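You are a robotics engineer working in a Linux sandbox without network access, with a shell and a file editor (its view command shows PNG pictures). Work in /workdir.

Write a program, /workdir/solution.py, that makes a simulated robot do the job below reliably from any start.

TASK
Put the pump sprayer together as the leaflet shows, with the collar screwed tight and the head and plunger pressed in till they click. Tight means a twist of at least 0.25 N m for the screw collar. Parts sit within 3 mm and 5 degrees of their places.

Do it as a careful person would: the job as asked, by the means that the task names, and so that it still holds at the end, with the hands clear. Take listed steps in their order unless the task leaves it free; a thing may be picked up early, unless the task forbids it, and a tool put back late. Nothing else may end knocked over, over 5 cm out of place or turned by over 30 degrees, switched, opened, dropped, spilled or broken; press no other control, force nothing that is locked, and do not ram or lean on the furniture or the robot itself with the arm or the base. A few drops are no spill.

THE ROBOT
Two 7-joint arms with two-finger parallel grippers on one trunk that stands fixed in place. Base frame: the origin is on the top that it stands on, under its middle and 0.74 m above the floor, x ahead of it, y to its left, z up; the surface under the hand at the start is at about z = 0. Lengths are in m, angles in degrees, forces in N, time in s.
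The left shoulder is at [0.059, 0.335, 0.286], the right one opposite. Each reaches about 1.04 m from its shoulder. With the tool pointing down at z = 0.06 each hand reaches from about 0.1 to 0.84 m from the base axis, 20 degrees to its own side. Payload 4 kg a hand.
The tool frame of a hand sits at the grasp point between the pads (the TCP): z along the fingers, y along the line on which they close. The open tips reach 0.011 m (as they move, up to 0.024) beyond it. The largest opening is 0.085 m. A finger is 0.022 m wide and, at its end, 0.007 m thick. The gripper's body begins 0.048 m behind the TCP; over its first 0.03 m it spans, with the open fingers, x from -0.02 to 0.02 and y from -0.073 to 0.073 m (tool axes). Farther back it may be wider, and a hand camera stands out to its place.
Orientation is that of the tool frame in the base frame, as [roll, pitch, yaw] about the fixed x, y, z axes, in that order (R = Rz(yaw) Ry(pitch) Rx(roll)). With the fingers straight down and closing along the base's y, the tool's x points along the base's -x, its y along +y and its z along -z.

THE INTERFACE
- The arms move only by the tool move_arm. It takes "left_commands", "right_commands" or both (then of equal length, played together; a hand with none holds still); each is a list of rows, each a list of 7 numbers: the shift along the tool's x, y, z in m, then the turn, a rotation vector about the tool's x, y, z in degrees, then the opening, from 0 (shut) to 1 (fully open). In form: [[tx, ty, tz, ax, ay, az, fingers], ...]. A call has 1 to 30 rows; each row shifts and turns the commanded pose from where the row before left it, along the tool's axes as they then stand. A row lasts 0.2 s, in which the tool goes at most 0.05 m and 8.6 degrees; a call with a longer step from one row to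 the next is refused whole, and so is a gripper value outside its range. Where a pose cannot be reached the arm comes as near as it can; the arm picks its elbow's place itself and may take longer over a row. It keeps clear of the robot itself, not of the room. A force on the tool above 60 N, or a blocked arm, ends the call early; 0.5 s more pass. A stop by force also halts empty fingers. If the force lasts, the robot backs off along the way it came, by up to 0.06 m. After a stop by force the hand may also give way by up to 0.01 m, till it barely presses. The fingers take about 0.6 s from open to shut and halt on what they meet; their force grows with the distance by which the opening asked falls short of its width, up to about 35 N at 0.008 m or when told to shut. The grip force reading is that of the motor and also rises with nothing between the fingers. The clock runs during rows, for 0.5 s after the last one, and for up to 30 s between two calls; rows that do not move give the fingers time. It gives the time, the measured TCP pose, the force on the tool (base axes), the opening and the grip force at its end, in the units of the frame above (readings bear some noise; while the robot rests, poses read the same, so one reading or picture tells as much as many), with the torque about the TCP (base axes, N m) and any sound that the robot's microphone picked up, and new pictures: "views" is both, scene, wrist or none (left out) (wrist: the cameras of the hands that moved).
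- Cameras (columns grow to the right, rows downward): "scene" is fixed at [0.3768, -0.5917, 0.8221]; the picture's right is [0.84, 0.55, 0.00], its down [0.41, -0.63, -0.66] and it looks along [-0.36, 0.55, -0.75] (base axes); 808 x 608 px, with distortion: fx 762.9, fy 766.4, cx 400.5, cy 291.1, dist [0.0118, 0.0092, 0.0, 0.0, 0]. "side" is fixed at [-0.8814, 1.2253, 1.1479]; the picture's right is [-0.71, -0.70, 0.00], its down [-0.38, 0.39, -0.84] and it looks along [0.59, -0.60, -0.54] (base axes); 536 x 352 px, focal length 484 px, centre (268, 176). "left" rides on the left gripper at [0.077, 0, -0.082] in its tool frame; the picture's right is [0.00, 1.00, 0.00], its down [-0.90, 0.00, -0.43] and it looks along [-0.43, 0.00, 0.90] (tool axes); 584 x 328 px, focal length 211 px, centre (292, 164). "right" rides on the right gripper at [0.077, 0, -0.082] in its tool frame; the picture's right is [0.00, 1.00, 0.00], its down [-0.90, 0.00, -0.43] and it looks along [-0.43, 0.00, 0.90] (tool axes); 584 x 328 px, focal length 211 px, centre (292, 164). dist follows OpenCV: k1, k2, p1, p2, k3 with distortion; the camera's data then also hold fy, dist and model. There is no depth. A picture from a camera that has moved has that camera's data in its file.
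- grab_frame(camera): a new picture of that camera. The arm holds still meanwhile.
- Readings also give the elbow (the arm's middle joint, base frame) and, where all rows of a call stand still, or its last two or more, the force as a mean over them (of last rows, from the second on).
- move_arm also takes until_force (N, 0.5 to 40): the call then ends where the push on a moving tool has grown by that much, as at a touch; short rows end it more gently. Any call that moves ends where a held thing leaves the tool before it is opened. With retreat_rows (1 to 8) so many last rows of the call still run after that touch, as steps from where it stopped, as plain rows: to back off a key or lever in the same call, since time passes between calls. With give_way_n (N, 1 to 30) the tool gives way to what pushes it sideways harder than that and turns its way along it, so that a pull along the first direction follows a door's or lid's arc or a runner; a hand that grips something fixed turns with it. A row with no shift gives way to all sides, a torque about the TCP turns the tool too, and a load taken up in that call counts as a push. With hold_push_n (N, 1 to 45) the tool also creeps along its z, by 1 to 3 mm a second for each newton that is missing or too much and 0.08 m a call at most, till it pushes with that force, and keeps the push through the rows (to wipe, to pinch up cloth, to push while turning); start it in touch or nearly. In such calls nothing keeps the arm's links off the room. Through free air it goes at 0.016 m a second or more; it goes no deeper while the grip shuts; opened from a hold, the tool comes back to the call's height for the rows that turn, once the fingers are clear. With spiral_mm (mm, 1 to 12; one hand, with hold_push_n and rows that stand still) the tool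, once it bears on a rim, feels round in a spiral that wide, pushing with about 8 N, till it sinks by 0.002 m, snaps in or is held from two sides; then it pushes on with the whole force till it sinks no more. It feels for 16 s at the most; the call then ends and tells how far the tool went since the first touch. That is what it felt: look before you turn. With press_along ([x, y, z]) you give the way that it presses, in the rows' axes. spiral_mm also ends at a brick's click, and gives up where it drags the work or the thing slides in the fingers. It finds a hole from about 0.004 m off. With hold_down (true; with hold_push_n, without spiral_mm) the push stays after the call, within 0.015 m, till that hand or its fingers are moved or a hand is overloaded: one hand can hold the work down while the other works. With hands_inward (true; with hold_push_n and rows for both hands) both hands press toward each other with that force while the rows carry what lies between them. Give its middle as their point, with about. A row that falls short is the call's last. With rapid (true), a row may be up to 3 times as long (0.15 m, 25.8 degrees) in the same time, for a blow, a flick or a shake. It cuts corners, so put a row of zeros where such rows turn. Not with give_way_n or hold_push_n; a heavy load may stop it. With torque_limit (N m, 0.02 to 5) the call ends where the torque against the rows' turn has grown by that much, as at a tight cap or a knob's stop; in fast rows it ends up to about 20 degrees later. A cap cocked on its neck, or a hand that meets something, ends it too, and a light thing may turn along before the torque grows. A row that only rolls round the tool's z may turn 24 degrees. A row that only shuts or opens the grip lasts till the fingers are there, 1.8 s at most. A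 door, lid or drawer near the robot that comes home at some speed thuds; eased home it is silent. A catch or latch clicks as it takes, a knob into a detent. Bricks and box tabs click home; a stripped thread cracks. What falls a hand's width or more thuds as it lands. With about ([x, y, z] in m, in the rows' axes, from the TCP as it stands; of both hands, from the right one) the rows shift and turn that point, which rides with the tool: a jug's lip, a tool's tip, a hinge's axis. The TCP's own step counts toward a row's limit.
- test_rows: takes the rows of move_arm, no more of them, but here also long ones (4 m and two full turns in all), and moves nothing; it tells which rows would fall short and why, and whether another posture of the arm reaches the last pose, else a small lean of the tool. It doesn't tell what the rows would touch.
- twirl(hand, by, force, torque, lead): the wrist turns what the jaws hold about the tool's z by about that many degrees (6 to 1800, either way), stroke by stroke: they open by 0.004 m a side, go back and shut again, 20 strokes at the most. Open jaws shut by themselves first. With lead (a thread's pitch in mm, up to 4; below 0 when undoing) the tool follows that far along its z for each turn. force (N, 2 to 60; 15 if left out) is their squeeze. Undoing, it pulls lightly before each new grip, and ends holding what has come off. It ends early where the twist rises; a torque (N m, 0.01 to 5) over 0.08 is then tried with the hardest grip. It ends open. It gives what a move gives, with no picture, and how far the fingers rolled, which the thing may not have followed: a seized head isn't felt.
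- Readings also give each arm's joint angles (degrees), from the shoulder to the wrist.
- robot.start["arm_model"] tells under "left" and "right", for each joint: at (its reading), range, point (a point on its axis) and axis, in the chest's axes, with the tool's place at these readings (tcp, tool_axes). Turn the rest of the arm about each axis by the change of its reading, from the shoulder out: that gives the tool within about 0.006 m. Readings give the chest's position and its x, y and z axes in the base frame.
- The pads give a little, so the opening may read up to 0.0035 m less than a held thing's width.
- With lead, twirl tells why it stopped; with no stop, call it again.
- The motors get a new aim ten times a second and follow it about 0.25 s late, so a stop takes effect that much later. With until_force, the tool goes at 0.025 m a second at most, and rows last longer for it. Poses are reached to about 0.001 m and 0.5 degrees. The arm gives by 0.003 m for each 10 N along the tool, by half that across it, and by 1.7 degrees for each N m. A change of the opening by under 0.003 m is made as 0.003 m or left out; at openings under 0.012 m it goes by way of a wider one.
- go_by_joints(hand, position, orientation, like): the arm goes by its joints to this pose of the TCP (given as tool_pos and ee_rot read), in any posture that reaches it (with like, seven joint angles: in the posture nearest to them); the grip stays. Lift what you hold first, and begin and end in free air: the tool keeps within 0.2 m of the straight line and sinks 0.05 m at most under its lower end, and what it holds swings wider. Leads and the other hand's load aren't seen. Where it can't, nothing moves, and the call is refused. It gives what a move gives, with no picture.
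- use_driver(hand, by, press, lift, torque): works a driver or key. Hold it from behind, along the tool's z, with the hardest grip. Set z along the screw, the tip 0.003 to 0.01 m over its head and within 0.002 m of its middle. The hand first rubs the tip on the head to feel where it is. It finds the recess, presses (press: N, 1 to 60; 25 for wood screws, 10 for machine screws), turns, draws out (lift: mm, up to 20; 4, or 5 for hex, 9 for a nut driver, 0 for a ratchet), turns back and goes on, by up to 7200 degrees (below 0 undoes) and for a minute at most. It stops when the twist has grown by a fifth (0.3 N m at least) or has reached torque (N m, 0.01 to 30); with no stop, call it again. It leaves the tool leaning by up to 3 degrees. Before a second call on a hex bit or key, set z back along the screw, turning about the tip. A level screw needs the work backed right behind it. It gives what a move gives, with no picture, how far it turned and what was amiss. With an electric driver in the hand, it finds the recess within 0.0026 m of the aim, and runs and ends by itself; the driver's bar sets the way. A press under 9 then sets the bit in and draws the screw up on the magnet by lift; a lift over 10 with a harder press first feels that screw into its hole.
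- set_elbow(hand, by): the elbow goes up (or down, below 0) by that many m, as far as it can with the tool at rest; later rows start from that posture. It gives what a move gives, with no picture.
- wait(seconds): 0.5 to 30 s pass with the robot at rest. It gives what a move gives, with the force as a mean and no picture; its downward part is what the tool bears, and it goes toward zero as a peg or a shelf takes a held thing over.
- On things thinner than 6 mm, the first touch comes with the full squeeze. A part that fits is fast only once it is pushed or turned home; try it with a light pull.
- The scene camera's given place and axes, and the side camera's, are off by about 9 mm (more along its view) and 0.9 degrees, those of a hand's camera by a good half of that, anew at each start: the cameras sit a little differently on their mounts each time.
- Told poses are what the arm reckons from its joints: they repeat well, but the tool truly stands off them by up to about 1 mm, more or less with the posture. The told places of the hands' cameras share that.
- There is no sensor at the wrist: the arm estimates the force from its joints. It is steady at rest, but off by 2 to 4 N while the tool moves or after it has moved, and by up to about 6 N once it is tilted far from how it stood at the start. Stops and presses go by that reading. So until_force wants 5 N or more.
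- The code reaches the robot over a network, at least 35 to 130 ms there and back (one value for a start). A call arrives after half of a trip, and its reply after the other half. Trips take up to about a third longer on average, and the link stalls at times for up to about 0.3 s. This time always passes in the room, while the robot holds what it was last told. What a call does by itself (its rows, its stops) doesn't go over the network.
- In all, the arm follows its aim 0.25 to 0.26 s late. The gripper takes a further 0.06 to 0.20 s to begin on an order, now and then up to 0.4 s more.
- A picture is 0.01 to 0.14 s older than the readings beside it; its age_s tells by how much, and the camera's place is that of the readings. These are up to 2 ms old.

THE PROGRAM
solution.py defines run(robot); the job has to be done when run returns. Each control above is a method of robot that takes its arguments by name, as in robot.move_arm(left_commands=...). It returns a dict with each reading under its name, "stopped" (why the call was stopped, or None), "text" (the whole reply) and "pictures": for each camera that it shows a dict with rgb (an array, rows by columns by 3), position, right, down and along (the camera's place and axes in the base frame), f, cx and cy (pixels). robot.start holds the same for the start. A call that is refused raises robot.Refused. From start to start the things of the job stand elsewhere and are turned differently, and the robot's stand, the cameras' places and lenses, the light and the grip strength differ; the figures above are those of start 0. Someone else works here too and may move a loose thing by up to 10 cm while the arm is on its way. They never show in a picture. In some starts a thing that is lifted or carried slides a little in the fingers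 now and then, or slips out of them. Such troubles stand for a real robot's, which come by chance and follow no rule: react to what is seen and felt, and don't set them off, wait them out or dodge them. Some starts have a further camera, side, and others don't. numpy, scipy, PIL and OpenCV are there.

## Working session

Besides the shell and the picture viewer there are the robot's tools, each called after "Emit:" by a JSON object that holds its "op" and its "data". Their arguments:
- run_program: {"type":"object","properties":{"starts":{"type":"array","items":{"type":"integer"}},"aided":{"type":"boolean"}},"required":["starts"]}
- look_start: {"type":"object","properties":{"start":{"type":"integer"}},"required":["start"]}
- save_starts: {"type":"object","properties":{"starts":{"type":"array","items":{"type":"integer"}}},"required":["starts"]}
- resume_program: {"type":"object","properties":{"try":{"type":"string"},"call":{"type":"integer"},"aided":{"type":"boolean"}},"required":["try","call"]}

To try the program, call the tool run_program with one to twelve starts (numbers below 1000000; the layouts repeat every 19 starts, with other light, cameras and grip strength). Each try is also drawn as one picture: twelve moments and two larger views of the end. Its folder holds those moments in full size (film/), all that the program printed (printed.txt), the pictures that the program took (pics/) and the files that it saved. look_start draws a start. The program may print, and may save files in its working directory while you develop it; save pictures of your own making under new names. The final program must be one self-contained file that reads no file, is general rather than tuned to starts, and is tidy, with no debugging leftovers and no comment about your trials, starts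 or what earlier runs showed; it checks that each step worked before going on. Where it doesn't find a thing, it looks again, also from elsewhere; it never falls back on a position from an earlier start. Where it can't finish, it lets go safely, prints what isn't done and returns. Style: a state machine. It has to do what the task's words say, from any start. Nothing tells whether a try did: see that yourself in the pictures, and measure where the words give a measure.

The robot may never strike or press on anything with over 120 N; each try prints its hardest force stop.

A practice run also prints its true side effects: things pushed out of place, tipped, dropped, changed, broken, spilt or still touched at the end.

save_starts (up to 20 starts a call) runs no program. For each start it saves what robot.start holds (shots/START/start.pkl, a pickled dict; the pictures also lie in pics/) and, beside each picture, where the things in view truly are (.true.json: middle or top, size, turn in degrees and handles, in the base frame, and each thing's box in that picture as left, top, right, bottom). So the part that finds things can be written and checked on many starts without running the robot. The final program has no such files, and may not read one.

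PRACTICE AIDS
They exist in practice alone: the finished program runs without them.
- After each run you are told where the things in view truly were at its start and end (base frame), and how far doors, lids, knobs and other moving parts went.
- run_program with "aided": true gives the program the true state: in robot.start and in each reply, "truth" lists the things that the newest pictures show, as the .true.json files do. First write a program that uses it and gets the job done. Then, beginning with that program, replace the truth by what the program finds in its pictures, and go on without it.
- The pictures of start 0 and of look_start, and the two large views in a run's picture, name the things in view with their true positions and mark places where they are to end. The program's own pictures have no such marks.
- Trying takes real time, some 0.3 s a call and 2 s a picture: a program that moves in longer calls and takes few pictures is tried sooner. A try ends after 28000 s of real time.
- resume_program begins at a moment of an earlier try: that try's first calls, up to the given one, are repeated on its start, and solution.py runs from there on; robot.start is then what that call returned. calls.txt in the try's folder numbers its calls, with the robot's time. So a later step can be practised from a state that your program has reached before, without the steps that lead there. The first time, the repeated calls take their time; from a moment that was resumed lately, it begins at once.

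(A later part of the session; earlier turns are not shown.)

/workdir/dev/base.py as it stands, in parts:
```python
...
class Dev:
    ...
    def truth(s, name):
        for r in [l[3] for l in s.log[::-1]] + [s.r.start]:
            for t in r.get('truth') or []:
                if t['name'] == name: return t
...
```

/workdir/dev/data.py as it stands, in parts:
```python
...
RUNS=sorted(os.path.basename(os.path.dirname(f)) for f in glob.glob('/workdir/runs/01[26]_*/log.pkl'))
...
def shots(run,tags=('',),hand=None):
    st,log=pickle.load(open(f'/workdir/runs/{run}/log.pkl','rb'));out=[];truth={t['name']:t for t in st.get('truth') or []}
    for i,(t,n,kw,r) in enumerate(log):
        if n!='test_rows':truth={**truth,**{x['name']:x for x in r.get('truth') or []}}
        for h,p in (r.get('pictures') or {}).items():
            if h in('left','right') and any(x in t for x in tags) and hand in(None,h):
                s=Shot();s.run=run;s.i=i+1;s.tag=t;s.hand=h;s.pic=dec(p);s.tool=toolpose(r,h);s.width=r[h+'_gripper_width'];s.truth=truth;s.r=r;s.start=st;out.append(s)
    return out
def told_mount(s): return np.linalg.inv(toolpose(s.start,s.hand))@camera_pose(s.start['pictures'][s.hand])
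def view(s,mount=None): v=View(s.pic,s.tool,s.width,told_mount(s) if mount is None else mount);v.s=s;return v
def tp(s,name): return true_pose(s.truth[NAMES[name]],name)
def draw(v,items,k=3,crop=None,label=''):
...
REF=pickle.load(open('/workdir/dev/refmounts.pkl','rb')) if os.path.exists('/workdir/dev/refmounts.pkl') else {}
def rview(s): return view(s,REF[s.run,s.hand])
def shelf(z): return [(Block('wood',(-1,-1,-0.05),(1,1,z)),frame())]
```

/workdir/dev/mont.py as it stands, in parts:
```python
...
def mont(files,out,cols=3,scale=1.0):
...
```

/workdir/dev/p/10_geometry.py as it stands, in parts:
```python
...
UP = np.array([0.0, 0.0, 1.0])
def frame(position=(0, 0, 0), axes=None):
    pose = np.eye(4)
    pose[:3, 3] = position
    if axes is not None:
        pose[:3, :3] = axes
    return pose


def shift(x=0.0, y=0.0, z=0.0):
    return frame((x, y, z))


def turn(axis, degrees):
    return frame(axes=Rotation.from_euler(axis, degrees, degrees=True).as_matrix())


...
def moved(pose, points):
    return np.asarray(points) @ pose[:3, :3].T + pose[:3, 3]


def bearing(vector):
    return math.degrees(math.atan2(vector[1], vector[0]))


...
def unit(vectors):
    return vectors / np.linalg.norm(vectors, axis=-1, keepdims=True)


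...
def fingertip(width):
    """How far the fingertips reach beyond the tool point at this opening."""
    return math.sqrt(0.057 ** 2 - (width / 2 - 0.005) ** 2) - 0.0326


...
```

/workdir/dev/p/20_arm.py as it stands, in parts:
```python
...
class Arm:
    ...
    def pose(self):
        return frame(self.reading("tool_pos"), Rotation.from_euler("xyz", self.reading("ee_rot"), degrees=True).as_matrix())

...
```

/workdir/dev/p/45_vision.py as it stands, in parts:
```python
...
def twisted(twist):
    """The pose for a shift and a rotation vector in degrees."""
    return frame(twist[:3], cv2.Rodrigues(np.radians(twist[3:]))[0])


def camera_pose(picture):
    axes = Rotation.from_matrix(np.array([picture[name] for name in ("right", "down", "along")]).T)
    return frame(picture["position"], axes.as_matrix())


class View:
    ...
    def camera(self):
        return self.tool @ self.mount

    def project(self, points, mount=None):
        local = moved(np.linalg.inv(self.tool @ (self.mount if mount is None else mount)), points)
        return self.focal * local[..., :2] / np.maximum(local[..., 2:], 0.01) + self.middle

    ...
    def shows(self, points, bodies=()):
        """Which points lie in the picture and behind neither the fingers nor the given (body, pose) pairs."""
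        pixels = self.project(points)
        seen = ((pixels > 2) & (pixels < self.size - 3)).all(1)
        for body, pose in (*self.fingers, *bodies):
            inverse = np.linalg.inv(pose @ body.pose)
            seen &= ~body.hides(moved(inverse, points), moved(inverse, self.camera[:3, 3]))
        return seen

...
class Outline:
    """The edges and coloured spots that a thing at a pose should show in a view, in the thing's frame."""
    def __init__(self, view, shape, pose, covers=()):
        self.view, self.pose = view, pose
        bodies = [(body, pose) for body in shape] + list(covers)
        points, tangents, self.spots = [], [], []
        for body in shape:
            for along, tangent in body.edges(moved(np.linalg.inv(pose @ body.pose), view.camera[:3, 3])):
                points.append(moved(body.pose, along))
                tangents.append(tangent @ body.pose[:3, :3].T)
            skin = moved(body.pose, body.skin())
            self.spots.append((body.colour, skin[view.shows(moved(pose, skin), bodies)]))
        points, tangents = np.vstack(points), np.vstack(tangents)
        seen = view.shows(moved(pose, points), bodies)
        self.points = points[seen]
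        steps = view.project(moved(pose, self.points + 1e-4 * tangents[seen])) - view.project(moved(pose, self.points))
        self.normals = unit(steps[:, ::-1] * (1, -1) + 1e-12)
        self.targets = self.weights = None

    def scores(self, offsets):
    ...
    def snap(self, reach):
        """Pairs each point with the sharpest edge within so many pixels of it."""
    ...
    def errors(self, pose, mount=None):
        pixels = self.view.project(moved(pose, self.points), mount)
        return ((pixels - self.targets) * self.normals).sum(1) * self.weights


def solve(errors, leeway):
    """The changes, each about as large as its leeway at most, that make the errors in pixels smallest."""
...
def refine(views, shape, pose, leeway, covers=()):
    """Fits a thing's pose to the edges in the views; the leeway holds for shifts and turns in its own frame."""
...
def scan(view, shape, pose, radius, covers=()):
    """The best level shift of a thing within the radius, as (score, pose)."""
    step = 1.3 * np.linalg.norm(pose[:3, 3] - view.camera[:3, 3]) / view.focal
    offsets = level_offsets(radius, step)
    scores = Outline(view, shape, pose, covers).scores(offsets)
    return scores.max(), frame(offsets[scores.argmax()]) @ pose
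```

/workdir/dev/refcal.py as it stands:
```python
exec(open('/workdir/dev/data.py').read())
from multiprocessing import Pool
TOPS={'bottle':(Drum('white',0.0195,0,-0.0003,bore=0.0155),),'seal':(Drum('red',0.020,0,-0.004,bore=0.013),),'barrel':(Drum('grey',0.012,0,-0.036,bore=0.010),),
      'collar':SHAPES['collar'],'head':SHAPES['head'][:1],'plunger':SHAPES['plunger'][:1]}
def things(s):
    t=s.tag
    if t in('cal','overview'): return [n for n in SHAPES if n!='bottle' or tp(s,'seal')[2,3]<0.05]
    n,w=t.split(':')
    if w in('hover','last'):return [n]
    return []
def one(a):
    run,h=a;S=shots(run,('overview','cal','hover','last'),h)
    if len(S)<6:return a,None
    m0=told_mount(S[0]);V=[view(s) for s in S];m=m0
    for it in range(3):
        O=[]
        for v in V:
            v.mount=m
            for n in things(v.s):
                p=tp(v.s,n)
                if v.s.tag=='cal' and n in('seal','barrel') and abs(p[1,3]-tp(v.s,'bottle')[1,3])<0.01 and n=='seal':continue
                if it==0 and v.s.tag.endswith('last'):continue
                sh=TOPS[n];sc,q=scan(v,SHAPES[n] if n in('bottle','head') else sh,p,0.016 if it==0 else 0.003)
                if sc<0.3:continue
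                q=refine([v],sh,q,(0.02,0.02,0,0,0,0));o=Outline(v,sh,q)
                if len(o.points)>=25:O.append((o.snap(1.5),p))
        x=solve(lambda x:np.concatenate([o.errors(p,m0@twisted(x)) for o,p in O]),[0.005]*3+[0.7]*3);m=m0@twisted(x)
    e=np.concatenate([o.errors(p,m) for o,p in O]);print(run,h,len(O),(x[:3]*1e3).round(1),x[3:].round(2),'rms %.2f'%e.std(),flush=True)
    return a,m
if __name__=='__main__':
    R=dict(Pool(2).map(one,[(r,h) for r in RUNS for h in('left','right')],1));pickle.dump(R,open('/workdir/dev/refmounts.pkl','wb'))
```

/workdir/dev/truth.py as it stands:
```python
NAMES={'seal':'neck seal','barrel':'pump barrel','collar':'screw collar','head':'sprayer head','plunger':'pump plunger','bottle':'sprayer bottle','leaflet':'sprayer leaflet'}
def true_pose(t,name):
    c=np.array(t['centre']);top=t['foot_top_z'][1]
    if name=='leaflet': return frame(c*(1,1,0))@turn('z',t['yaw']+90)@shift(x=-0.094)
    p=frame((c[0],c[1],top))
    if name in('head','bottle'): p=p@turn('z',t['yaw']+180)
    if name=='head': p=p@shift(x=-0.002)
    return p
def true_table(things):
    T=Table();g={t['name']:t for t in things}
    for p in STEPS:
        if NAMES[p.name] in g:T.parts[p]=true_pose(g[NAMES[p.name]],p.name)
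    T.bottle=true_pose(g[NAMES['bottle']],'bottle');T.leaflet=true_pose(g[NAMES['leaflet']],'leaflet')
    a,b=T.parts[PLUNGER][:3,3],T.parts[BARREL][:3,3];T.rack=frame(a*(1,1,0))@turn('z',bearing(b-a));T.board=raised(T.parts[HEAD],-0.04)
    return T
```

View /workdir/v/a.png

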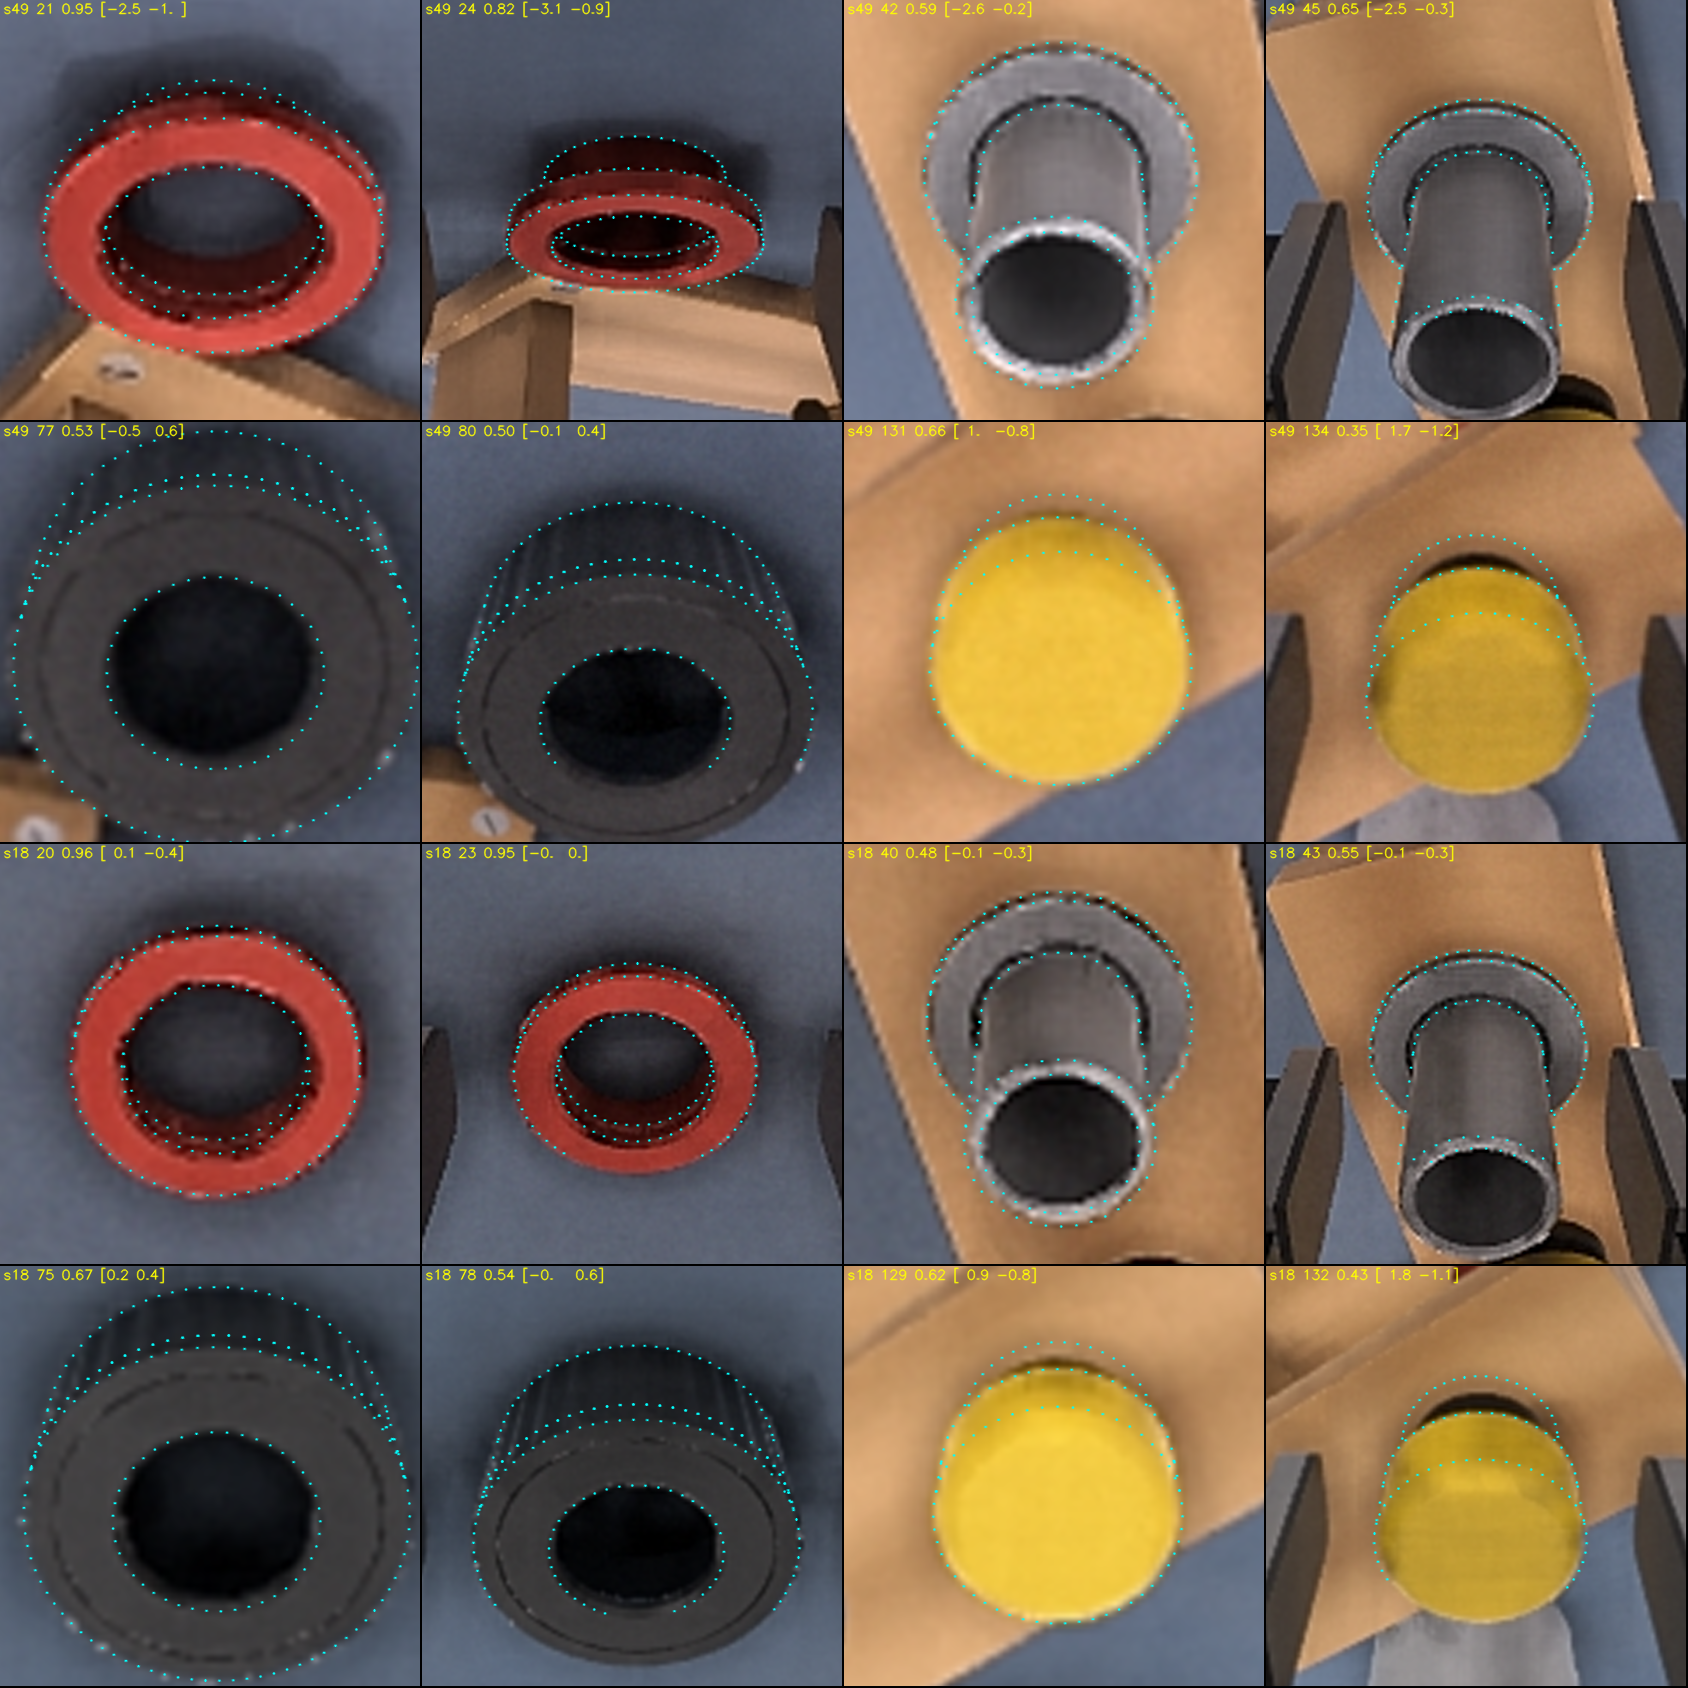

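```bash
cd /workdir && cat > dev/p/40_shapes.py <<'E'


# ---------------------------------------------------------------- what things look like

EDGE_SPACING = 0.002


def circle(radius, height, spacing):
    """Points round a level circle, and the tangents there."""
    angles = np.linspace(0, 2 * np.pi, max(12, round(2 * np.pi * radius / spacing)), endpoint=False)
    outward = np.c_[np.cos(angles), np.sin(angles), 0 * angles]
    return radius * outward + height * UP, np.cross(UP, outward)


def segment(start, end, spacing):
    """Points along a straight line, and the tangents there."""
    count = min(60, max(1, round(np.linalg.norm(end - start) / spacing)))
    return start + np.outer((np.arange(count) + 0.5) / count, end - start), np.tile(unit(end - start), (count, 1))


def crossing(start, way, low, high):
    """The shares of their way at which rays enter and leave the space between two planes."""
    way = np.where(np.abs(way) < 1e-9, 1e-9, way)
    return np.sort([(low - start) / way, (high - start) / way], axis=0)


class Body:
    """A simple solid of one colour. With rounded edges it is a smaller core grown by that rounding."""

    def __init__(self, colour, rounding, pose):
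        self.colour, self.rounding, self.pose = colour, rounding, pose

    def contour(self, eye):
        """Points on the edges that the body shows to an eye, and the tangents there."""
        points, tangents = map(np.vstack, zip(*self.edges(eye)))
        if not self.rounding:
            seen = ~self.hides(points, eye, -2e-4)
            return points[seen], tangents[seen]
        sideways = unit(np.cross(tangents, eye - points))
        points, tangents = np.r_[points + self.rounding * sideways, points - self.rounding * sideways], np.r_[tangents, tangents]
        grazing = ~self.hides(2 * points - eye, eye, 0.5 * self.rounding)
        return points[grazing], tangents[grazing]


class Drum(Body):
    """A cylinder about its own z axis, hollow if it has a bore."""

    def __init__(self, colour, radius, top, bottom, bore=0.0, rounding=0.0, pose=frame()):
        super().__init__(colour, rounding, pose)
        self.radius, self.top, self.bottom, self.bore = radius - rounding, top - rounding, bottom + rounding, bore

    def edges(self, eye):
        near, far = sorted((self.top, self.bottom), key=lambda height: abs(eye[2] - height))
        curves = [circle(self.radius, height, EDGE_SPACING) for height in (near, far)]
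        if self.bore:
            curves.append(circle(self.bore, near, EDGE_SPACING))
        if math.hypot(*eye[:2]) > 1.5 * self.radius:
            spread = math.degrees(math.acos(self.radius / math.hypot(*eye[:2])))
            for side in (-1, 1):
                ends = moved(turn("z", bearing(eye) + side * spread), [(self.radius, 0, near), (self.radius, 0, far)])
                curves.append(segment(*ends, 2 * EDGE_SPACING))
        return curves

    def skin(self):
        ends = [((self.radius + self.bore) / 2, height) for height in (self.top, self.bottom)]
        walls = [(self.radius, height) for height in np.linspace(self.top, self.bottom, 4)[1:3]]
        return np.vstack([circle(radius, height, 0.008)[0] for radius, height in ends + walls])

    def hides(self, points, eye, margin):
        way = eye - points
        a, b = (way[:, :2] ** 2).sum(1) + 1e-12, (points[:, :2] * way[:, :2]).sum(1)

        def within(radius):
            root = np.sqrt(np.maximum(b ** 2 - a * ((points[:, :2] ** 2).sum(1) - radius ** 2), 0))
            return (-b - root) / a, (-b + root) / a

        level = crossing(points[:, 2], way[:, 2], self.bottom - margin, self.top + margin)
        wall, hole = within(self.radius + margin), within(self.bore and self.bore - margin)
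        enter, leave = np.maximum(np.maximum(level[0], wall[0]), 0), np.minimum(np.minimum(level[1], wall[1]), 1)
        return (enter < leave) & ((enter < hole[0]) | (leave > hole[1]))


class Block(Body):
    """A box between two corners."""

    def __init__(self, colour, low, high, rounding=0.0, pose=frame()):
        super().__init__(colour, rounding, pose)
        self.low, self.high = np.add(low, rounding), np.subtract(high, rounding)

    def edges(self, eye):
        return [segment(np.array(corner), np.where(np.arange(3) == axis, self.high, corner), EDGE_SPACING)
                for corner in itertools.product(*zip(self.low, self.high)) for axis in range(3)
                if corner[axis] == self.low[axis] and self.high[axis] - self.low[axis] > 0.005]

    def skin(self):
        shares = [s for s in itertools.product((0, 0.2, 0.5, 0.8, 1), repeat=3) if s.count(0) + s.count(1) == 1]
        return self.low + np.array(shares) * (self.high - self.low)

    def hides(self, points, eye, margin):
        enter, leave = crossing(points, eye - points, self.low - margin, self.high + margin)
        return np.maximum(enter.max(1), 0) < np.minimum(leave.min(1), 1)


LANCE = shift(z=-0.013) @ turn("y", 90)
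SHAPES = {
    "bottle": (Drum("white", 0.0195, 0, -0.018, bore=0.0155), Drum("white", 0.045, -0.02, -0.125, rounding=0.03)),
    "seal": (Drum("red", 0.020, 0, -0.004, bore=0.013), Drum("red", 0.015, -0.004, -0.012, bore=0.013)),
    "barrel": (Drum("grey", 0.0117, 0, -0.036, bore=0.0098), Drum("grey", 0.020, -0.036, -0.040),
               Drum("grey", 0.012, -0.040, -0.102), Drum("grey", 0.003, -0.102, -0.156)),
    "collar": (Drum("dark", 0.026, 0, -0.022, bore=0.021), Drum("dark", 0.022, 0, -0.003, bore=0.013)),
    "head": (Drum("green", 0.019, 0, -0.030, bore=0.0125),
             Block("green", (-0.095, -0.012, -0.022), (-0.017, 0.012, -0.004), rounding=0.004),
             Block("dark", (-0.053, -0.007, -0.005), (-0.023, 0.007, 0.0), rounding=0.002),
             Drum("green", 0.0055, 0.072, 0.03, pose=LANCE), Drum("yellow", 0.007, 0.082, 0.072, pose=LANCE)),
    "plunger": (Drum("yellow", 0.017, 0, -0.015, rounding=0.003), Drum("dark", 0.014, -0.015, -0.027),
                Drum("grey", 0.004, -0.027, -0.110), Drum("red", 0.0095, -0.110, -0.118)),
}


def finger_blocks(width):
    """The fingers and their linkage in the tool frame, a little oversize."""
    tip = fingertip(width)
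    return [Block("dark", low, high, pose=turn("z", side)) for side in (0, 180) for low, high in (
        ((-0.013, width / 2 - 0.0005, tip - 0.045), (0.013, width / 2 + 0.011, tip + 0.002)),
        ((-0.018, width / 2 + 0.006, -0.09), (0.018, width / 2 + 0.026, tip - 0.02)),
        ((-0.022, width / 2 + 0.002, -0.09), (0.022, width / 2 + 0.036, tip - 0.042)))]
E
python - <<'E'
s=open('/workdir/dev/p/45_vision.py').read()
s=s.replace("seen &= ~body.hides(moved(inverse, points), moved(inverse, self.camera[:3, 3]))","seen &= ~body.hides(moved(inverse, points), moved(inverse, self.camera[:3, 3]), 0.8 * body.rounding + 2e-4)")
a=s.index("        bodies = [(body, pose) for body in shape]");b=s.index("        self.normals =")
s=s[:a]+'''        points, tangents, self.spots = [], [], []
        for body in shape:
            others = [(other, pose) for other in shape if other is not body] + list(covers)
            eye = moved(np.linalg.inv(pose @ body.pose), view.camera[:3, 3])
            edge, along = body.contour(eye)
            seen = view.shows(moved(pose @ body.pose, edge), others)
            points.append(moved(body.pose, edge[seen]))
            tangents.append(along[seen] @ body.pose[:3, :3].T)
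            skin = body.skin()
            seen = view.shows(moved(pose @ body.pose, skin), others) & ~body.hides(skin, eye, -2e-4)
            self.spots.append((body.colour, moved(body.pose, skin[seen])))
        self.points = np.vstack(points)
        steps = view.project(moved(pose, self.points + 1e-4 * np.vstack(tangents))) - view.project(moved(pose, self.points))
'''+s[b:]
open('/workdir/dev/p/45_vision.py','w').write(s)
E
cat > dev/dims.py <<'E'
"""dims.py name : fit dimensions of a shape; prints the corrections"""
exec(open('/workdir/dev/data.py').read())
import copy
def variants(b):
    """perturbed copies of a body: name -> body"""
    out={};e=1e-6
    def mk(**k):
        c=copy.copy(b)
        for a,d in k.items():setattr(c,a,getattr(b,a)+d)
        return c
    if isinstance(b,Drum):
        for a in('radius','top','bottom')+(('bore',) if b.bore else ()):out[a]=mk(**{a:e})
        if b.rounding:out['rounding']=mk(rounding=e,radius=-e,top=-e,bottom=e)
        if not np.allclose(b.pose,np.eye(4)):c=copy.copy(b);c.pose=shift(z=e)@b.pose;out['axisz']=c
    else:
        I=np.eye(3)*e
        out.update(x0=mk(low=I[0]),x1=mk(high=I[0]),y=mk(low=-I[1],high=I[1]),z0=mk(low=I[2]),z1=mk(high=I[2]),rounding=mk(rounding=e,low=e,high=-e))
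    return out
def rows(v,shape,p,covers,reach,names):
    o=Outline(v,shape,p,covers)
    if len(o.points)<25:return None
    o.snap(reach);base=v.project(moved(p,o.points));J=np.zeros((len(base),len(names)))
    for i,b in enumerate(shape):
        for k,c in variants(b).items():
            o2=Outline(v,[c if x is b else x for x in shape],p,covers)
            if len(o2.points)!=len(o.points):return None
            d=((v.project(moved(p,o2.points))-base)*o.normals).sum(1)*1e3
            J[:,names.index((i,k))]=np.where(abs(d)<5,d,0)*o.weights
    return J,o.errors(p),o
def fit(name,items,reach=2.0,slack=(1,1,1,0,0,0),fixed=()):
    shape=SHAPES[name];names=[(i,k) for i,b in enumerate(shape) for k in variants(b)];A=np.zeros((len(names),)*2);g=np.zeros(len(names));E=[];D=[]
    for v,p,cv,lee in items:
        sc,q=scan(v,shape,p,0.003,cv);q=refine([v],shape,q,(0.02,0.02,0,0,0,5*(name=='head')) if lee is None else lee,cv)
        r=rows(v,shape,q,cv,reach,names)
        if r is None:continue
        J,e,o=r;w=1/(1+(e/0.6)**2);d=np.linalg.inv(p)@q;D.append(np.r_[(np.linalg.inv(v.tool[:3,:3])@(q-p)[:3,3])*1e3]);E.append(e[o.weights>0.5])
        # pose nuisance: per-picture shift with a prior about the truth
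        P=np.array([(o.errors(q@twisted(np.eye(6)[k]*(1e-5 if k<3 else 1e-2)))-e)/1e-2 for k in range(6)]).T
        cur=np.r_[d[:3,3]*1e3,np.degrees(cv2.Rodrigues(d[:3,:3])[0].ravel())]
        pri=np.diag(np.array([1/0.35,1/0.35,1/0.35,1/0.15,1/0.15,1/1.0])**2)
        H=P.T@(P*w[:,None])+pri;B=J.T@(P*w[:,None]);gp=P.T@(w*e)+pri@cur
        A+=J.T@(J*w[:,None])-B@np.linalg.solve(H,B.T);g+=J.T@(w*e)-B@np.linalg.solve(H,gp)
    lam=np.array([1e9 if n in fixed else 3.0 for n in names]);C=np.linalg.inv(A+np.diag(lam));x=-C@g
    print(name,len(E),'mad %.2f'%np.median(abs(np.concatenate(E))),'tool-frame err mean',np.mean(D,0).round(2),'sd',np.std(D,0).round(2))
    for i in range(len(shape)):print('  ',i,*[f"{k} {x[j]:+.2f}({C[j,j]**.5:.2f})" for j,(ii,k) in enumerate(names) if ii==i and C[j,j]**.5<0.5 and (ii,k) not in fixed])
def items(name,runs=RUNS):
    out=[]
    for run in runs:
        for s in shots(run,('cal','seal:above') if name=='bottle' else (name+':hover',name+':last','overview')):
            if REF.get((run,s.hand)) is None or (name=='bottle' and s.hand=='left') or s.truth[NAMES[name]]['tilt']>1:continue
            out.append((rview(s),tp(s,name),shelf(0.129) if name in('barrel','plunger') else [],None))
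    return out
if __name__=='__main__':
    for n in sys.argv[1:]:fit(n,items(n,RUNS[::2] if n=='bottle' else RUNS),fixed=[(0,'top')] if n!='plunger' else [])
E
export OMP_NUM_THREADS=1; (python dev/dims.py bottle seal collar & python dev/dims.py barrel head plunger; wait)
```

```text
barrel 68 mad 0.50 tool-frame err mean [-0.22 -0.07  0.01] sd [0.47 0.8  0.05]
   0 radius -0.07(0.02) bore -0.39(0.03)
   1 radius -0.10(0.02) top -0.22(0.07) bottom +0.21(0.09)
   2
   3Traceback (most recent call last):
  File "/workdir/dev/dims.py", line 54, in <module>
    for n in sys.argv[1:]:fit(n,items(n,RUNS[::2] if n=='bottle' else RUNS),fixed=[(0,'top')] if n!='plunger' else [])
                          ~~~^^^^^^^^^^^^^^^^^^^^^^^^^^^^^^^^^^^^^^^^^^^^^^^^^^^^^^^^^^^^^^^^^^^^^^^^^^^^^^^^^^^^^^^^^
  File "/workdir/dev/dims.py", line 44, in fit
    print(name,len(E),'mad %.2f'%np.median(abs(np.concatenate(E))),'tool-frame err mean',np.mean(D,0).round(2),'sd',np.std(D,0).round(2))
                                               ~~~~~~~~~~~~~~^^^
ValueError: need at least one array to concatenate
Traceback (most recent call last):
  File "/workdir/dev/dims.py", line 54, in <module>
    for n in sys.argv[1:]:fit(n,items(n,RUNS[::2] if n=='bottle' else RUNS),fixed=[(0,'top')] if n!='plunger' else [])
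                          ~~~^^^^^^^^^^^^^^^^^^^^^^^^^^^^^^^^^^^^^^^^^^^^^^^^^^^^^^^^^^^^^^^^^^^^^^^^^^^^^^^^^^^^^^^^^
  File "/workdir/dev/dims.py", line 44, in fit
    print(name,len(E),'mad %.2f'%np.median(abs(np.concatenate(E))),'tool-frame err mean',np.mean(D,0).round(2),'sd',np.std(D,0).round(2))
                                               ~~~~~~~~~~~~~~^^^
ValueError: need at least one array to concatenate
```

```bash
cd /workdir && sed -i 's/^import copy/import copy\nEDGE_SPACING=0.0020137/' dev/dims.py && export OMP_NUM_THREADS=1; (python dev/dims.py bottle seal collar > v/o1.txt & python dev/dims.py head plunger > v/o2.txt; wait); cat v/o1.txt v/o2.txt
```

```text
bottle 81 mad 0.75 tool-frame err mean [ 0.38 -0.22 -0.02] sd [0.85 0.61 0.12]
   0 radius +0.68(0.03) bottom +1.01(0.18) bore -0.04(0.02)
   1 radius +0.63(0.04) top -0.92(0.27) bottom +0.25(0.37) rounding -1.60(0.30)
seal 78 mad 0.50 tool-frame err mean [ 0.13  0.11 -0.04] sd [0.62 0.58 0.24]
   0 radius +0.16(0.02) bottom +0.59(0.06) bore +0.11(0.02)
   1 radius -0.07(0.13) bottom +0.34(0.15)
collar 66 mad 0.29 tool-frame err mean [ 0.12 -0.07 -0.01] sd [0.39 0.49 0.02]
   0 radius -0.03(0.02) bottom -0.05(0.09)
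   1 top -0.82(0.06) bore -0.01(0.03)
head 61 mad 0.50 tool-frame err mean [0.15 0.05 0.  ] sd [0.52 0.47 0.  ]
   0 radius -0.07(0.02) bottom +0.46(0.22) bore -0.18(0.02)
   1 x0 +0.20(0.06) x1 -0.36(0.23) y -0.20(0.03) z0 +0.91(0.27) z1 +0.71(0.24) rounding -0.03(0.07)
   2 x0 -0.45(0.25) x1 +0.28(0.11) y -0.03(0.02) z0 -1.14(0.36) z1 -0.17(0.35) rounding +0.48(0.32)
   3 radius +0.20(0.04) bottom -0.26(0.24) axisz +0.04(0.29)
   4 radius +0.09(0.04) top +0.13(0.17) bottom +0.08(0.12) axisz +0.19(0.11)
plunger 62 mad 0.25 tool-frame err mean [0.37 0.26 0.  ] sd [0.62 0.58 0.  ]
   0 radius +0.08(0.02) top -0.37(0.22) bottom -2.04(0.27) rounding +0.45(0.29)
   1 radius +0.17(0.09) bottom +0.21(0.24)
   2
   3
```

```bash
cd /workdir && python - <<'E'
s=open('/workdir/dev/p/40_shapes.py').read()
a=s.index("LANCE =");b=s.index("\n\ndef finger_blocks")
s=s[:a]+'''LANCE = shift(z=-0.0128) @ turn("y", 90)
SHAPES = {
    "bottle": (Drum("white", 0.0200, 0, -0.018, bore=0.0155), Drum("white", 0.0456, -0.021, -0.125, rounding=0.028)),
    "seal": (Drum("red", 0.0202, 0, -0.0035, bore=0.0131), Drum("red", 0.015, -0.0035, -0.012, bore=0.0131)),
    "barrel": (Drum("grey", 0.0116, 0, -0.036, bore=0.0094), Drum("grey", 0.0199, -0.036, -0.040),
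               Drum("grey", 0.012, -0.040, -0.102), Drum("grey", 0.003, -0.102, -0.156)),
    "collar": (Drum("dark", 0.026, 0, -0.022, bore=0.021), Drum("dark", 0.022, 0, -0.003, bore=0.013)),
    "head": (Drum("green", 0.0189, 0, -0.030, bore=0.0123),
             Block("green", (-0.095, -0.0118, -0.021), (-0.017, 0.0118, -0.0033), rounding=0.004),
             Block("dark", (-0.0533, -0.007, -0.006), (-0.0227, 0.007, 0.0), rounding=0.0025),
             Drum("green", 0.0057, 0.072, 0.03, pose=LANCE), Drum("yellow", 0.0071, 0.082, 0.072, pose=LANCE)),
    "plunger": (Drum("yellow", 0.0171, 0, -0.017, rounding=0.004), Drum("dark", 0.014, -0.017, -0.027),
                Drum("grey", 0.004, -0.027, -0.110), Drum("red", 0.0095, -0.110, -0.118)),
}
'''+s[b:]
open('/workdir/dev/p/40_shapes.py','w').write(s)
exec(open('/workdir/dev/data.py').read())
ims=[]
for run in('016_start49','016_start18','012_start0','012_start6'):
  for s in shots(run,('cal',),'right')[4:5]+shots(run,('seal:above',)):
    n='bottle';v=rview(s);p=tp(s,n);cv=[]
    sc,q=scan(v,SHAPES[n],p,0.003,cv);q=refine([v],SHAPES[n],q,(0.02,0.02,0,0,0,5*(n=='head')),cv)
    o=Outline(v,SHAPES[n],q,cv)
    ims.append(draw(v,[o],3,140,f"{sc:.2f} {((q-p)[:2,3]*1e3).round(1)}"))
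mont(ims,'/workdir/v/a.png',4)
E
```

```text
(no output)
```

View /workdir/v/a.png

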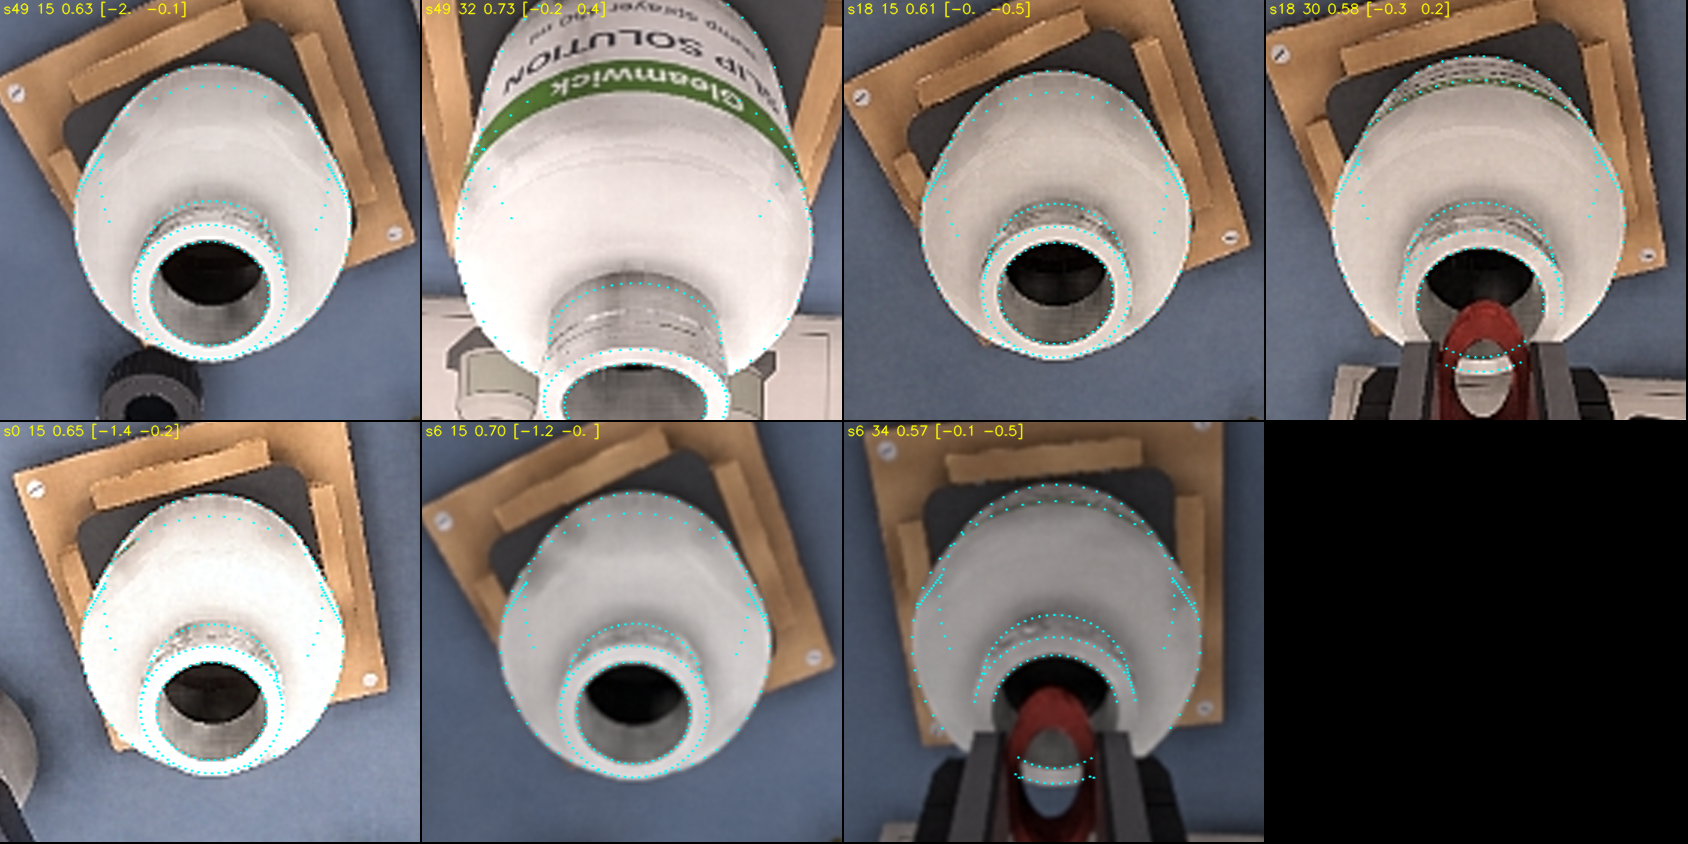

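```bash
cd /workdir && python - <<'E'
s=open('/workdir/dev/p/40_shapes.py').read()
a=s.index("        sideways = unit(np.cross(tangents");b=s.index("\n\nclass Drum")
s=s[:a]+'''        outward = unit(np.cross(tangents, eye - points))
        outward *= np.sign(((points - points.mean(0)) * outward).sum(1, keepdims=True))
        outermost = (points * outward).sum(1) > (outward @ points.T).max(1) - 1e-4
        return (points + self.rounding * outward)[outermost], tangents[outermost]
'''+s[b:]
s=s.replace('Drum("white", 0.0200, 0, -0.018, bore=0.0155)','Drum("white", 0.0196, 0, -0.026, bore=0.0155)')
open('/workdir/dev/p/40_shapes.py','w').write(s)
s=open('/workdir/dev/refcal.py').read()
s=s.replace("sh=TOPS[n];sc,q=scan(v,SHAPES[n] if n in('bottle','head') else sh,p,0.016 if it==0 else 0.003)","sh=SHAPES[n];cv=shelf(0.129) if n in('barrel','plunger') and abs(p[1,3]-tp(v.s,'bottle')[1,3])>0.05 else [];sc,q=scan(v,sh,p,0.02 if it==0 else 0.004,cv)\n                if n in('seal','barrel') and abs(p[1,3]-tp(v.s,'bottle')[1,3])<0.01:continue")
s=s.replace("q=refine([v],sh,q,(0.02,0.02,0,0,0,0));o=Outline(v,sh,q)","q=refine([v],sh,q,(0.02,0.02,0.005*(it==0),0,0,0),cv);o=Outline(v,sh,q,cv)")
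s=s.replace("x=solve(lambda x:np.concatenate([o.errors(p,m0@twisted(x)) for o,p in O]),[0.005]*3+[0.7]*3);m=m0@twisted(x)","x=least_squares(lambda x:np.concatenate([o.errors(p,m0@twisted(x))/len(o.points)**.5 for o,p in O]),np.zeros(6),x_scale=[0.005]*3+[0.7]*3).x;m=m0@twisted(x)")
s=s.replace("print(run,h,len(O),(x[:3]*1e3).round(1),x[3:].round(2),'rms %.2f'%e.std(),flush=True)","print('%.2f'%e.std(),end=' ',flush=True)")
open('/workdir/dev/refcal.py','w').write(s)
E
export OMP_NUM_THREADS=1; python dev/refcal.py; echo; (python dev/dims.py bottle seal collar > v/o1.txt & python dev/dims.py barrel head plunger > v/o2.txt; wait); cat v/o1.txt v/o2.txt
python - <<'E'
exec(open('/workdir/dev/data.py').read())
E=[]
for run in RUNS:
    row=[]
    for s in shots(run,('overview','cal'),'right')[:7]:
        v=rview(s);p=tp(s,'bottle');q=refine([v],SHAPES['bottle'],scan(v,SHAPES['bottle'],p,0.004)[1],(0.02,0.02,0,0,0,0));row.append((q-p)[:2,3]*1e3)
    E.append(row)
E=np.array(E);print('mean',E.mean(0).round(2).tolist());d=E-E[:,1:].mean(1,keepdims=True);print('sd within',d.std(0).round(2).tolist());print(E[:,1:].mean(1).round(1).tolist())
E
```

```text
0.63 0.63 0.64 0.66 0.65 0.60 0.79 0.64 0.59 1.18 0.60 0.59 0.67 0.61 0.52 0.75 0.64 0.72 0.56 1.04 0.62 0.62 0.59 0.61 0.97 0.68 0.61 0.61 0.60 0.68 0.81 0.55 0.64 0.69 0.62 0.67 0.64 0.97 0.62 0.64 0.66 0.56 0.62 1.24 
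bottle 81 mad 0.50 tool-frame err mean [-0.11 -0.08 -0.01] sd [0.53 0.56 0.03]
   0 radius +0.60(0.03) bottom +1.70(0.16) bore -0.03(0.02)
   1 radius +0.39(0.05) top -1.15(0.23) bottom +1.33(0.35) rounding -1.11(0.31)
seal 79 mad 0.25 tool-frame err mean [ 0.    0.13 -0.04] sd [0.64 0.66 0.22]
   0 radius +0.08(0.01) bottom +0.36(0.05) bore +0.07(0.02)
   1 radius -0.05(0.12) bottom +0.41(0.15)
collar 66 mad 0.25 tool-frame err mean [-0.14 -0.07 -0.  ] sd [0.6  0.69 0.02]
   0 radius -0.05(0.02) bottom -0.04(0.09)
   1 top -0.84(0.06) bore -0.02(0.03)
barrel 67 mad 0.25 tool-frame err mean [-0.11 -0.03  0.  ] sd [0.36 0.57 0.02]
   0 radius +0.01(0.02) bore -0.19(0.02)
   1 radius -0.03(0.02) top -0.17(0.06) bottom +0.25(0.09)
   2
   3
head 60 mad 0.50 tool-frame err mean [0.01 0.1  0.  ] sd [0.55 0.7  0.  ]
   0 radius -0.02(0.02) bottom +0.52(0.22) bore -0.16(0.02)
   1 x0 +0.48(0.09) y -0.28(0.05) z1 +1.05(0.41) rounding -0.43(0.46)
   2 x0 -0.75(0.45) x1 -0.15(0.20) y -0.02(0.02) z0 -0.04(0.46) z1 +0.25(0.40) rounding +0.18(0.36)
   3 radius +0.09(0.03) bottom -0.54(0.23) axisz +0.41(0.28)
   4 radius +0.11(0.05) top +0.02(0.17) bottom +0.04(0.12) axisz +0.03(0.11)
plunger 62 mad 0.25 tool-frame err mean [-0.07  0.02 -0.  ] sd [0.36 0.44 0.  ]
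   0 radius -0.14(0.04) top -0.11(0.24) bottom -0.78(0.28) rounding -0.62(0.36)
   1 radius +0.04(0.10) bottom +0.57(0.24)
   2
   3
mean [[-0.05, -0.08], [-0.04, -0.08], [-0.17, 0.01], [-0.36, -0.14], [0.2, -0.03], [-0.42, -0.34], [-0.35, 0.17]]
sd within [[0.29, 0.21], [0.41, 0.32], [0.29, 0.3], [0.37, 0.26], [0.33, 0.39], [0.39, 0.24], [0.36, 0.5]]
[[-0.5, -0.0], [0.3, -0.1], [-0.5, -0.3], [-0.8, -0.8], [-1.0, -1.4], [-0.1, 0.3], [-0.0, 0.1], [0.0, -0.1], [-0.6, 0.1], [0.3, -0.0], [0.2, -0.1], [-0.3, -0.1], [-0.7, -0.1], [-0.1, -0.1], [-0.3, -0.4], [-0.2, -0.2], [-0.3, 0.4], [-0.4, 0.2], [0.4, -0.2], [0.1, 1.0], [-0.2, 0.1], [0.3, -0.1], [-0.1, 0.1], [0.1, 0.1]]
```

```bash
cd /workdir && python - <<'E'
s=open('/workdir/dev/p/40_shapes.py').read()
a=s.index("LANCE =");b=s.index("\n\ndef finger_blocks")
s=s[:a]+'''LANCE = shift(z=-0.0127) @ turn("y", 90)
SHAPES = {
    "bottle": (Drum("white", 0.0200, 0, -0.024, bore=0.0155), Drum("white", 0.0458, -0.022, -0.124, rounding=0.027)),
    "seal": (Drum("red", 0.0202, 0, -0.003, bore=0.0131), Drum("red", 0.015, -0.003, -0.012, bore=0.0131)),
    "barrel": (Drum("grey", 0.0116, 0, -0.036, bore=0.0093), Drum("grey", 0.0199, -0.0362, -0.0398),
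               Drum("grey", 0.012, -0.040, -0.102), Drum("grey", 0.003, -0.102, -0.156)),
    "collar": (Drum("dark", 0.026, 0, -0.022, bore=0.021), Drum("dark", 0.022, -0.0001, -0.003, bore=0.013)),
    "head": (Drum("green", 0.0189, 0, -0.030, bore=0.0122),
             Block("green", (-0.0945, -0.0115, -0.021), (-0.017, 0.0115, -0.003), rounding=0.004),
             Block("dark", (-0.0537, -0.007, -0.006), (-0.0228, 0.007, 0.0), rounding=0.0025),
             Drum("green", 0.0058, 0.072, 0.03, pose=LANCE), Drum("yellow", 0.0072, 0.082, 0.072, pose=LANCE)),
    "plunger": (Drum("yellow", 0.017, 0, -0.0175, rounding=0.0036), Drum("dark", 0.014, -0.0175, -0.0265),
                Drum("grey", 0.004, -0.0265, -0.110), Drum("red", 0.0095, -0.110, -0.118)),
}
'''+s[b:]
open('/workdir/dev/p/40_shapes.py','w').write(s)
E
cat > dev/t_cal.py <<'E'
exec(open('/workdir/dev/data.py').read())
from multiprocessing import Pool
def cal(V,things,m0):
    m=m0;P={n:p for n,(p,cv) in things.items()}
    for radius in(0.022,0.004):
        O=[]
        for v in V:
            v.mount=m
            for k,(n,(_,cv)) in enumerate(things.items()):
                if v.shows(P[n][None,:3,3]).all():
                    sc,q=scan(v,SHAPES[n],P[n],radius,cv)
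                    if sc>0.3:O.append((k,Outline(v,SHAPES[n],refine([v],SHAPES[n],q,(0.01,0.01,0.006,0,0,0),cv),cv).snap(1.5)))
        lee=[[0.003,0.003,0.007,0.35,0.35,0.35]]+[[0.02,0.02,0,0,0,1*(n=='head')] for n in things];base=list(P.values())
        def err(x):
            mm=m0@twisted(x[0]);pp=[b@twisted(t) for b,t in zip(base,x[1:])]
            return np.concatenate([o.errors(pp[k],mm) for k,o in O])
        L=np.array(lee);xx=np.zeros(L.shape)
        def f(z): xx[L>0]=z*L[L>0];return np.r_[err(xx)*0.3,z]
        z=least_squares(f,np.zeros((L>0).sum()),method='lm').x;f(z);x=xx
        m=m0@twisted(x[0]);P={n:b@twisted(t) for n,b,t in zip(things,base,x[1:])}
    return m,P,err(x).std(),len(O)
def one(a):
    run,h=a;S=shots(run,('overview','cal'),h)
    if len(S)<6:return None
    out=[]
    for mode in(0,1):
        m0=told_mount(S[0]);V=[view(s) for s in S]
        if mode:
            for v in V:v.tool=camera_pose(v.s.pic)@np.linalg.inv(m0)
        s=S[-1];names=['bottle','plunger','head']+(['barrel'] if h=='right' else [])
        m,P,rms,n=cal(V,{n:(tp(s,n),shelf(0.129) if n in('barrel','plunger') else []) for n in names},m0)
        # where a point near the fingers is seen, against the reference
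        X=np.array([[0,0,0.02,1],[0,0,0.08,1]]).T;d=(REF[a]@np.linalg.inv(m)@X-X)[:3].T*1e3
        out.append((rms,n,d,(P['bottle']-tp(s,'bottle'))[:2,3]*1e3,m))
    return a,out
if __name__=='__main__':
    R=[r for r in Pool(2).map(one,[(r,h) for r in RUNS for h in('left','right')],1) if r]
    for mode in(0,1):
        print('mode',mode,'rms',np.mean([o[mode][0] for _,o in R]).round(3),np.max([o[mode][0] for _,o in R]).round(3),'n',np.min([o[mode][1] for _,o in R]),'d mean',np.mean([o[mode][2] for _,o in R],0).round(2).tolist(),'sd',np.std([o[mode][2] for _,o in R],0).round(2).tolist(),'bottle',np.std([o[mode][3] for _,o in R],0).round(2))
    pickle.dump({a:o[0][4] for a,o in R},open('/workdir/dev/selfmounts.pkl','wb'))
E
export OMP_NUM_THREADS=1; time python dev/t_cal.py
python - <<'E'
exec(open('/workdir/dev/data.py').read())
for s in shots('016_start18',('cal','hover','last'),'right'):
    m=np.linalg.inv(s.tool)@camera_pose(s.pic);print(s.tag,(m[:3,3]*1e3).round(1),end='; ')
E
```

```text
mode 0 rms 0.664 0.89 n 8 d mean [[1.02, -0.16, -1.52], [0.93, -0.12, -1.52]] sd [[0.87, 0.32, 0.69], [0.68, 0.25, 0.69]] bottle [0.4  0.52]
mode 1 rms 0.661 0.948 n 8 d mean [[1.22, -0.4, -1.48], [1.14, -0.37, -1.48]] sd [[1.24, 0.71, 0.71], [1.11, 0.71, 0.71]] bottle [0.79 0.77]
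cal [ 76.1  -0.9 -81.7]; cal [ 77.8  -0.2 -81.4]; cal [ 76.6   0.4 -81.7]; cal [ 76.7   0.8 -81.9]; cal [ 78.   -0.3 -81.8]; cal [ 76.2  -0.9 -81.6]; seal:hover [ 76.5   0.8 -81.5]; seal:last [ 76.5   0.8 -81.5]; barrel:hover [ 78.   -0.1 -81.6]; barrel:last [ 77.6   0.1 -81.4]; 
real	1m17.254s
user	2m29.385s
sys	0m1.462s
```

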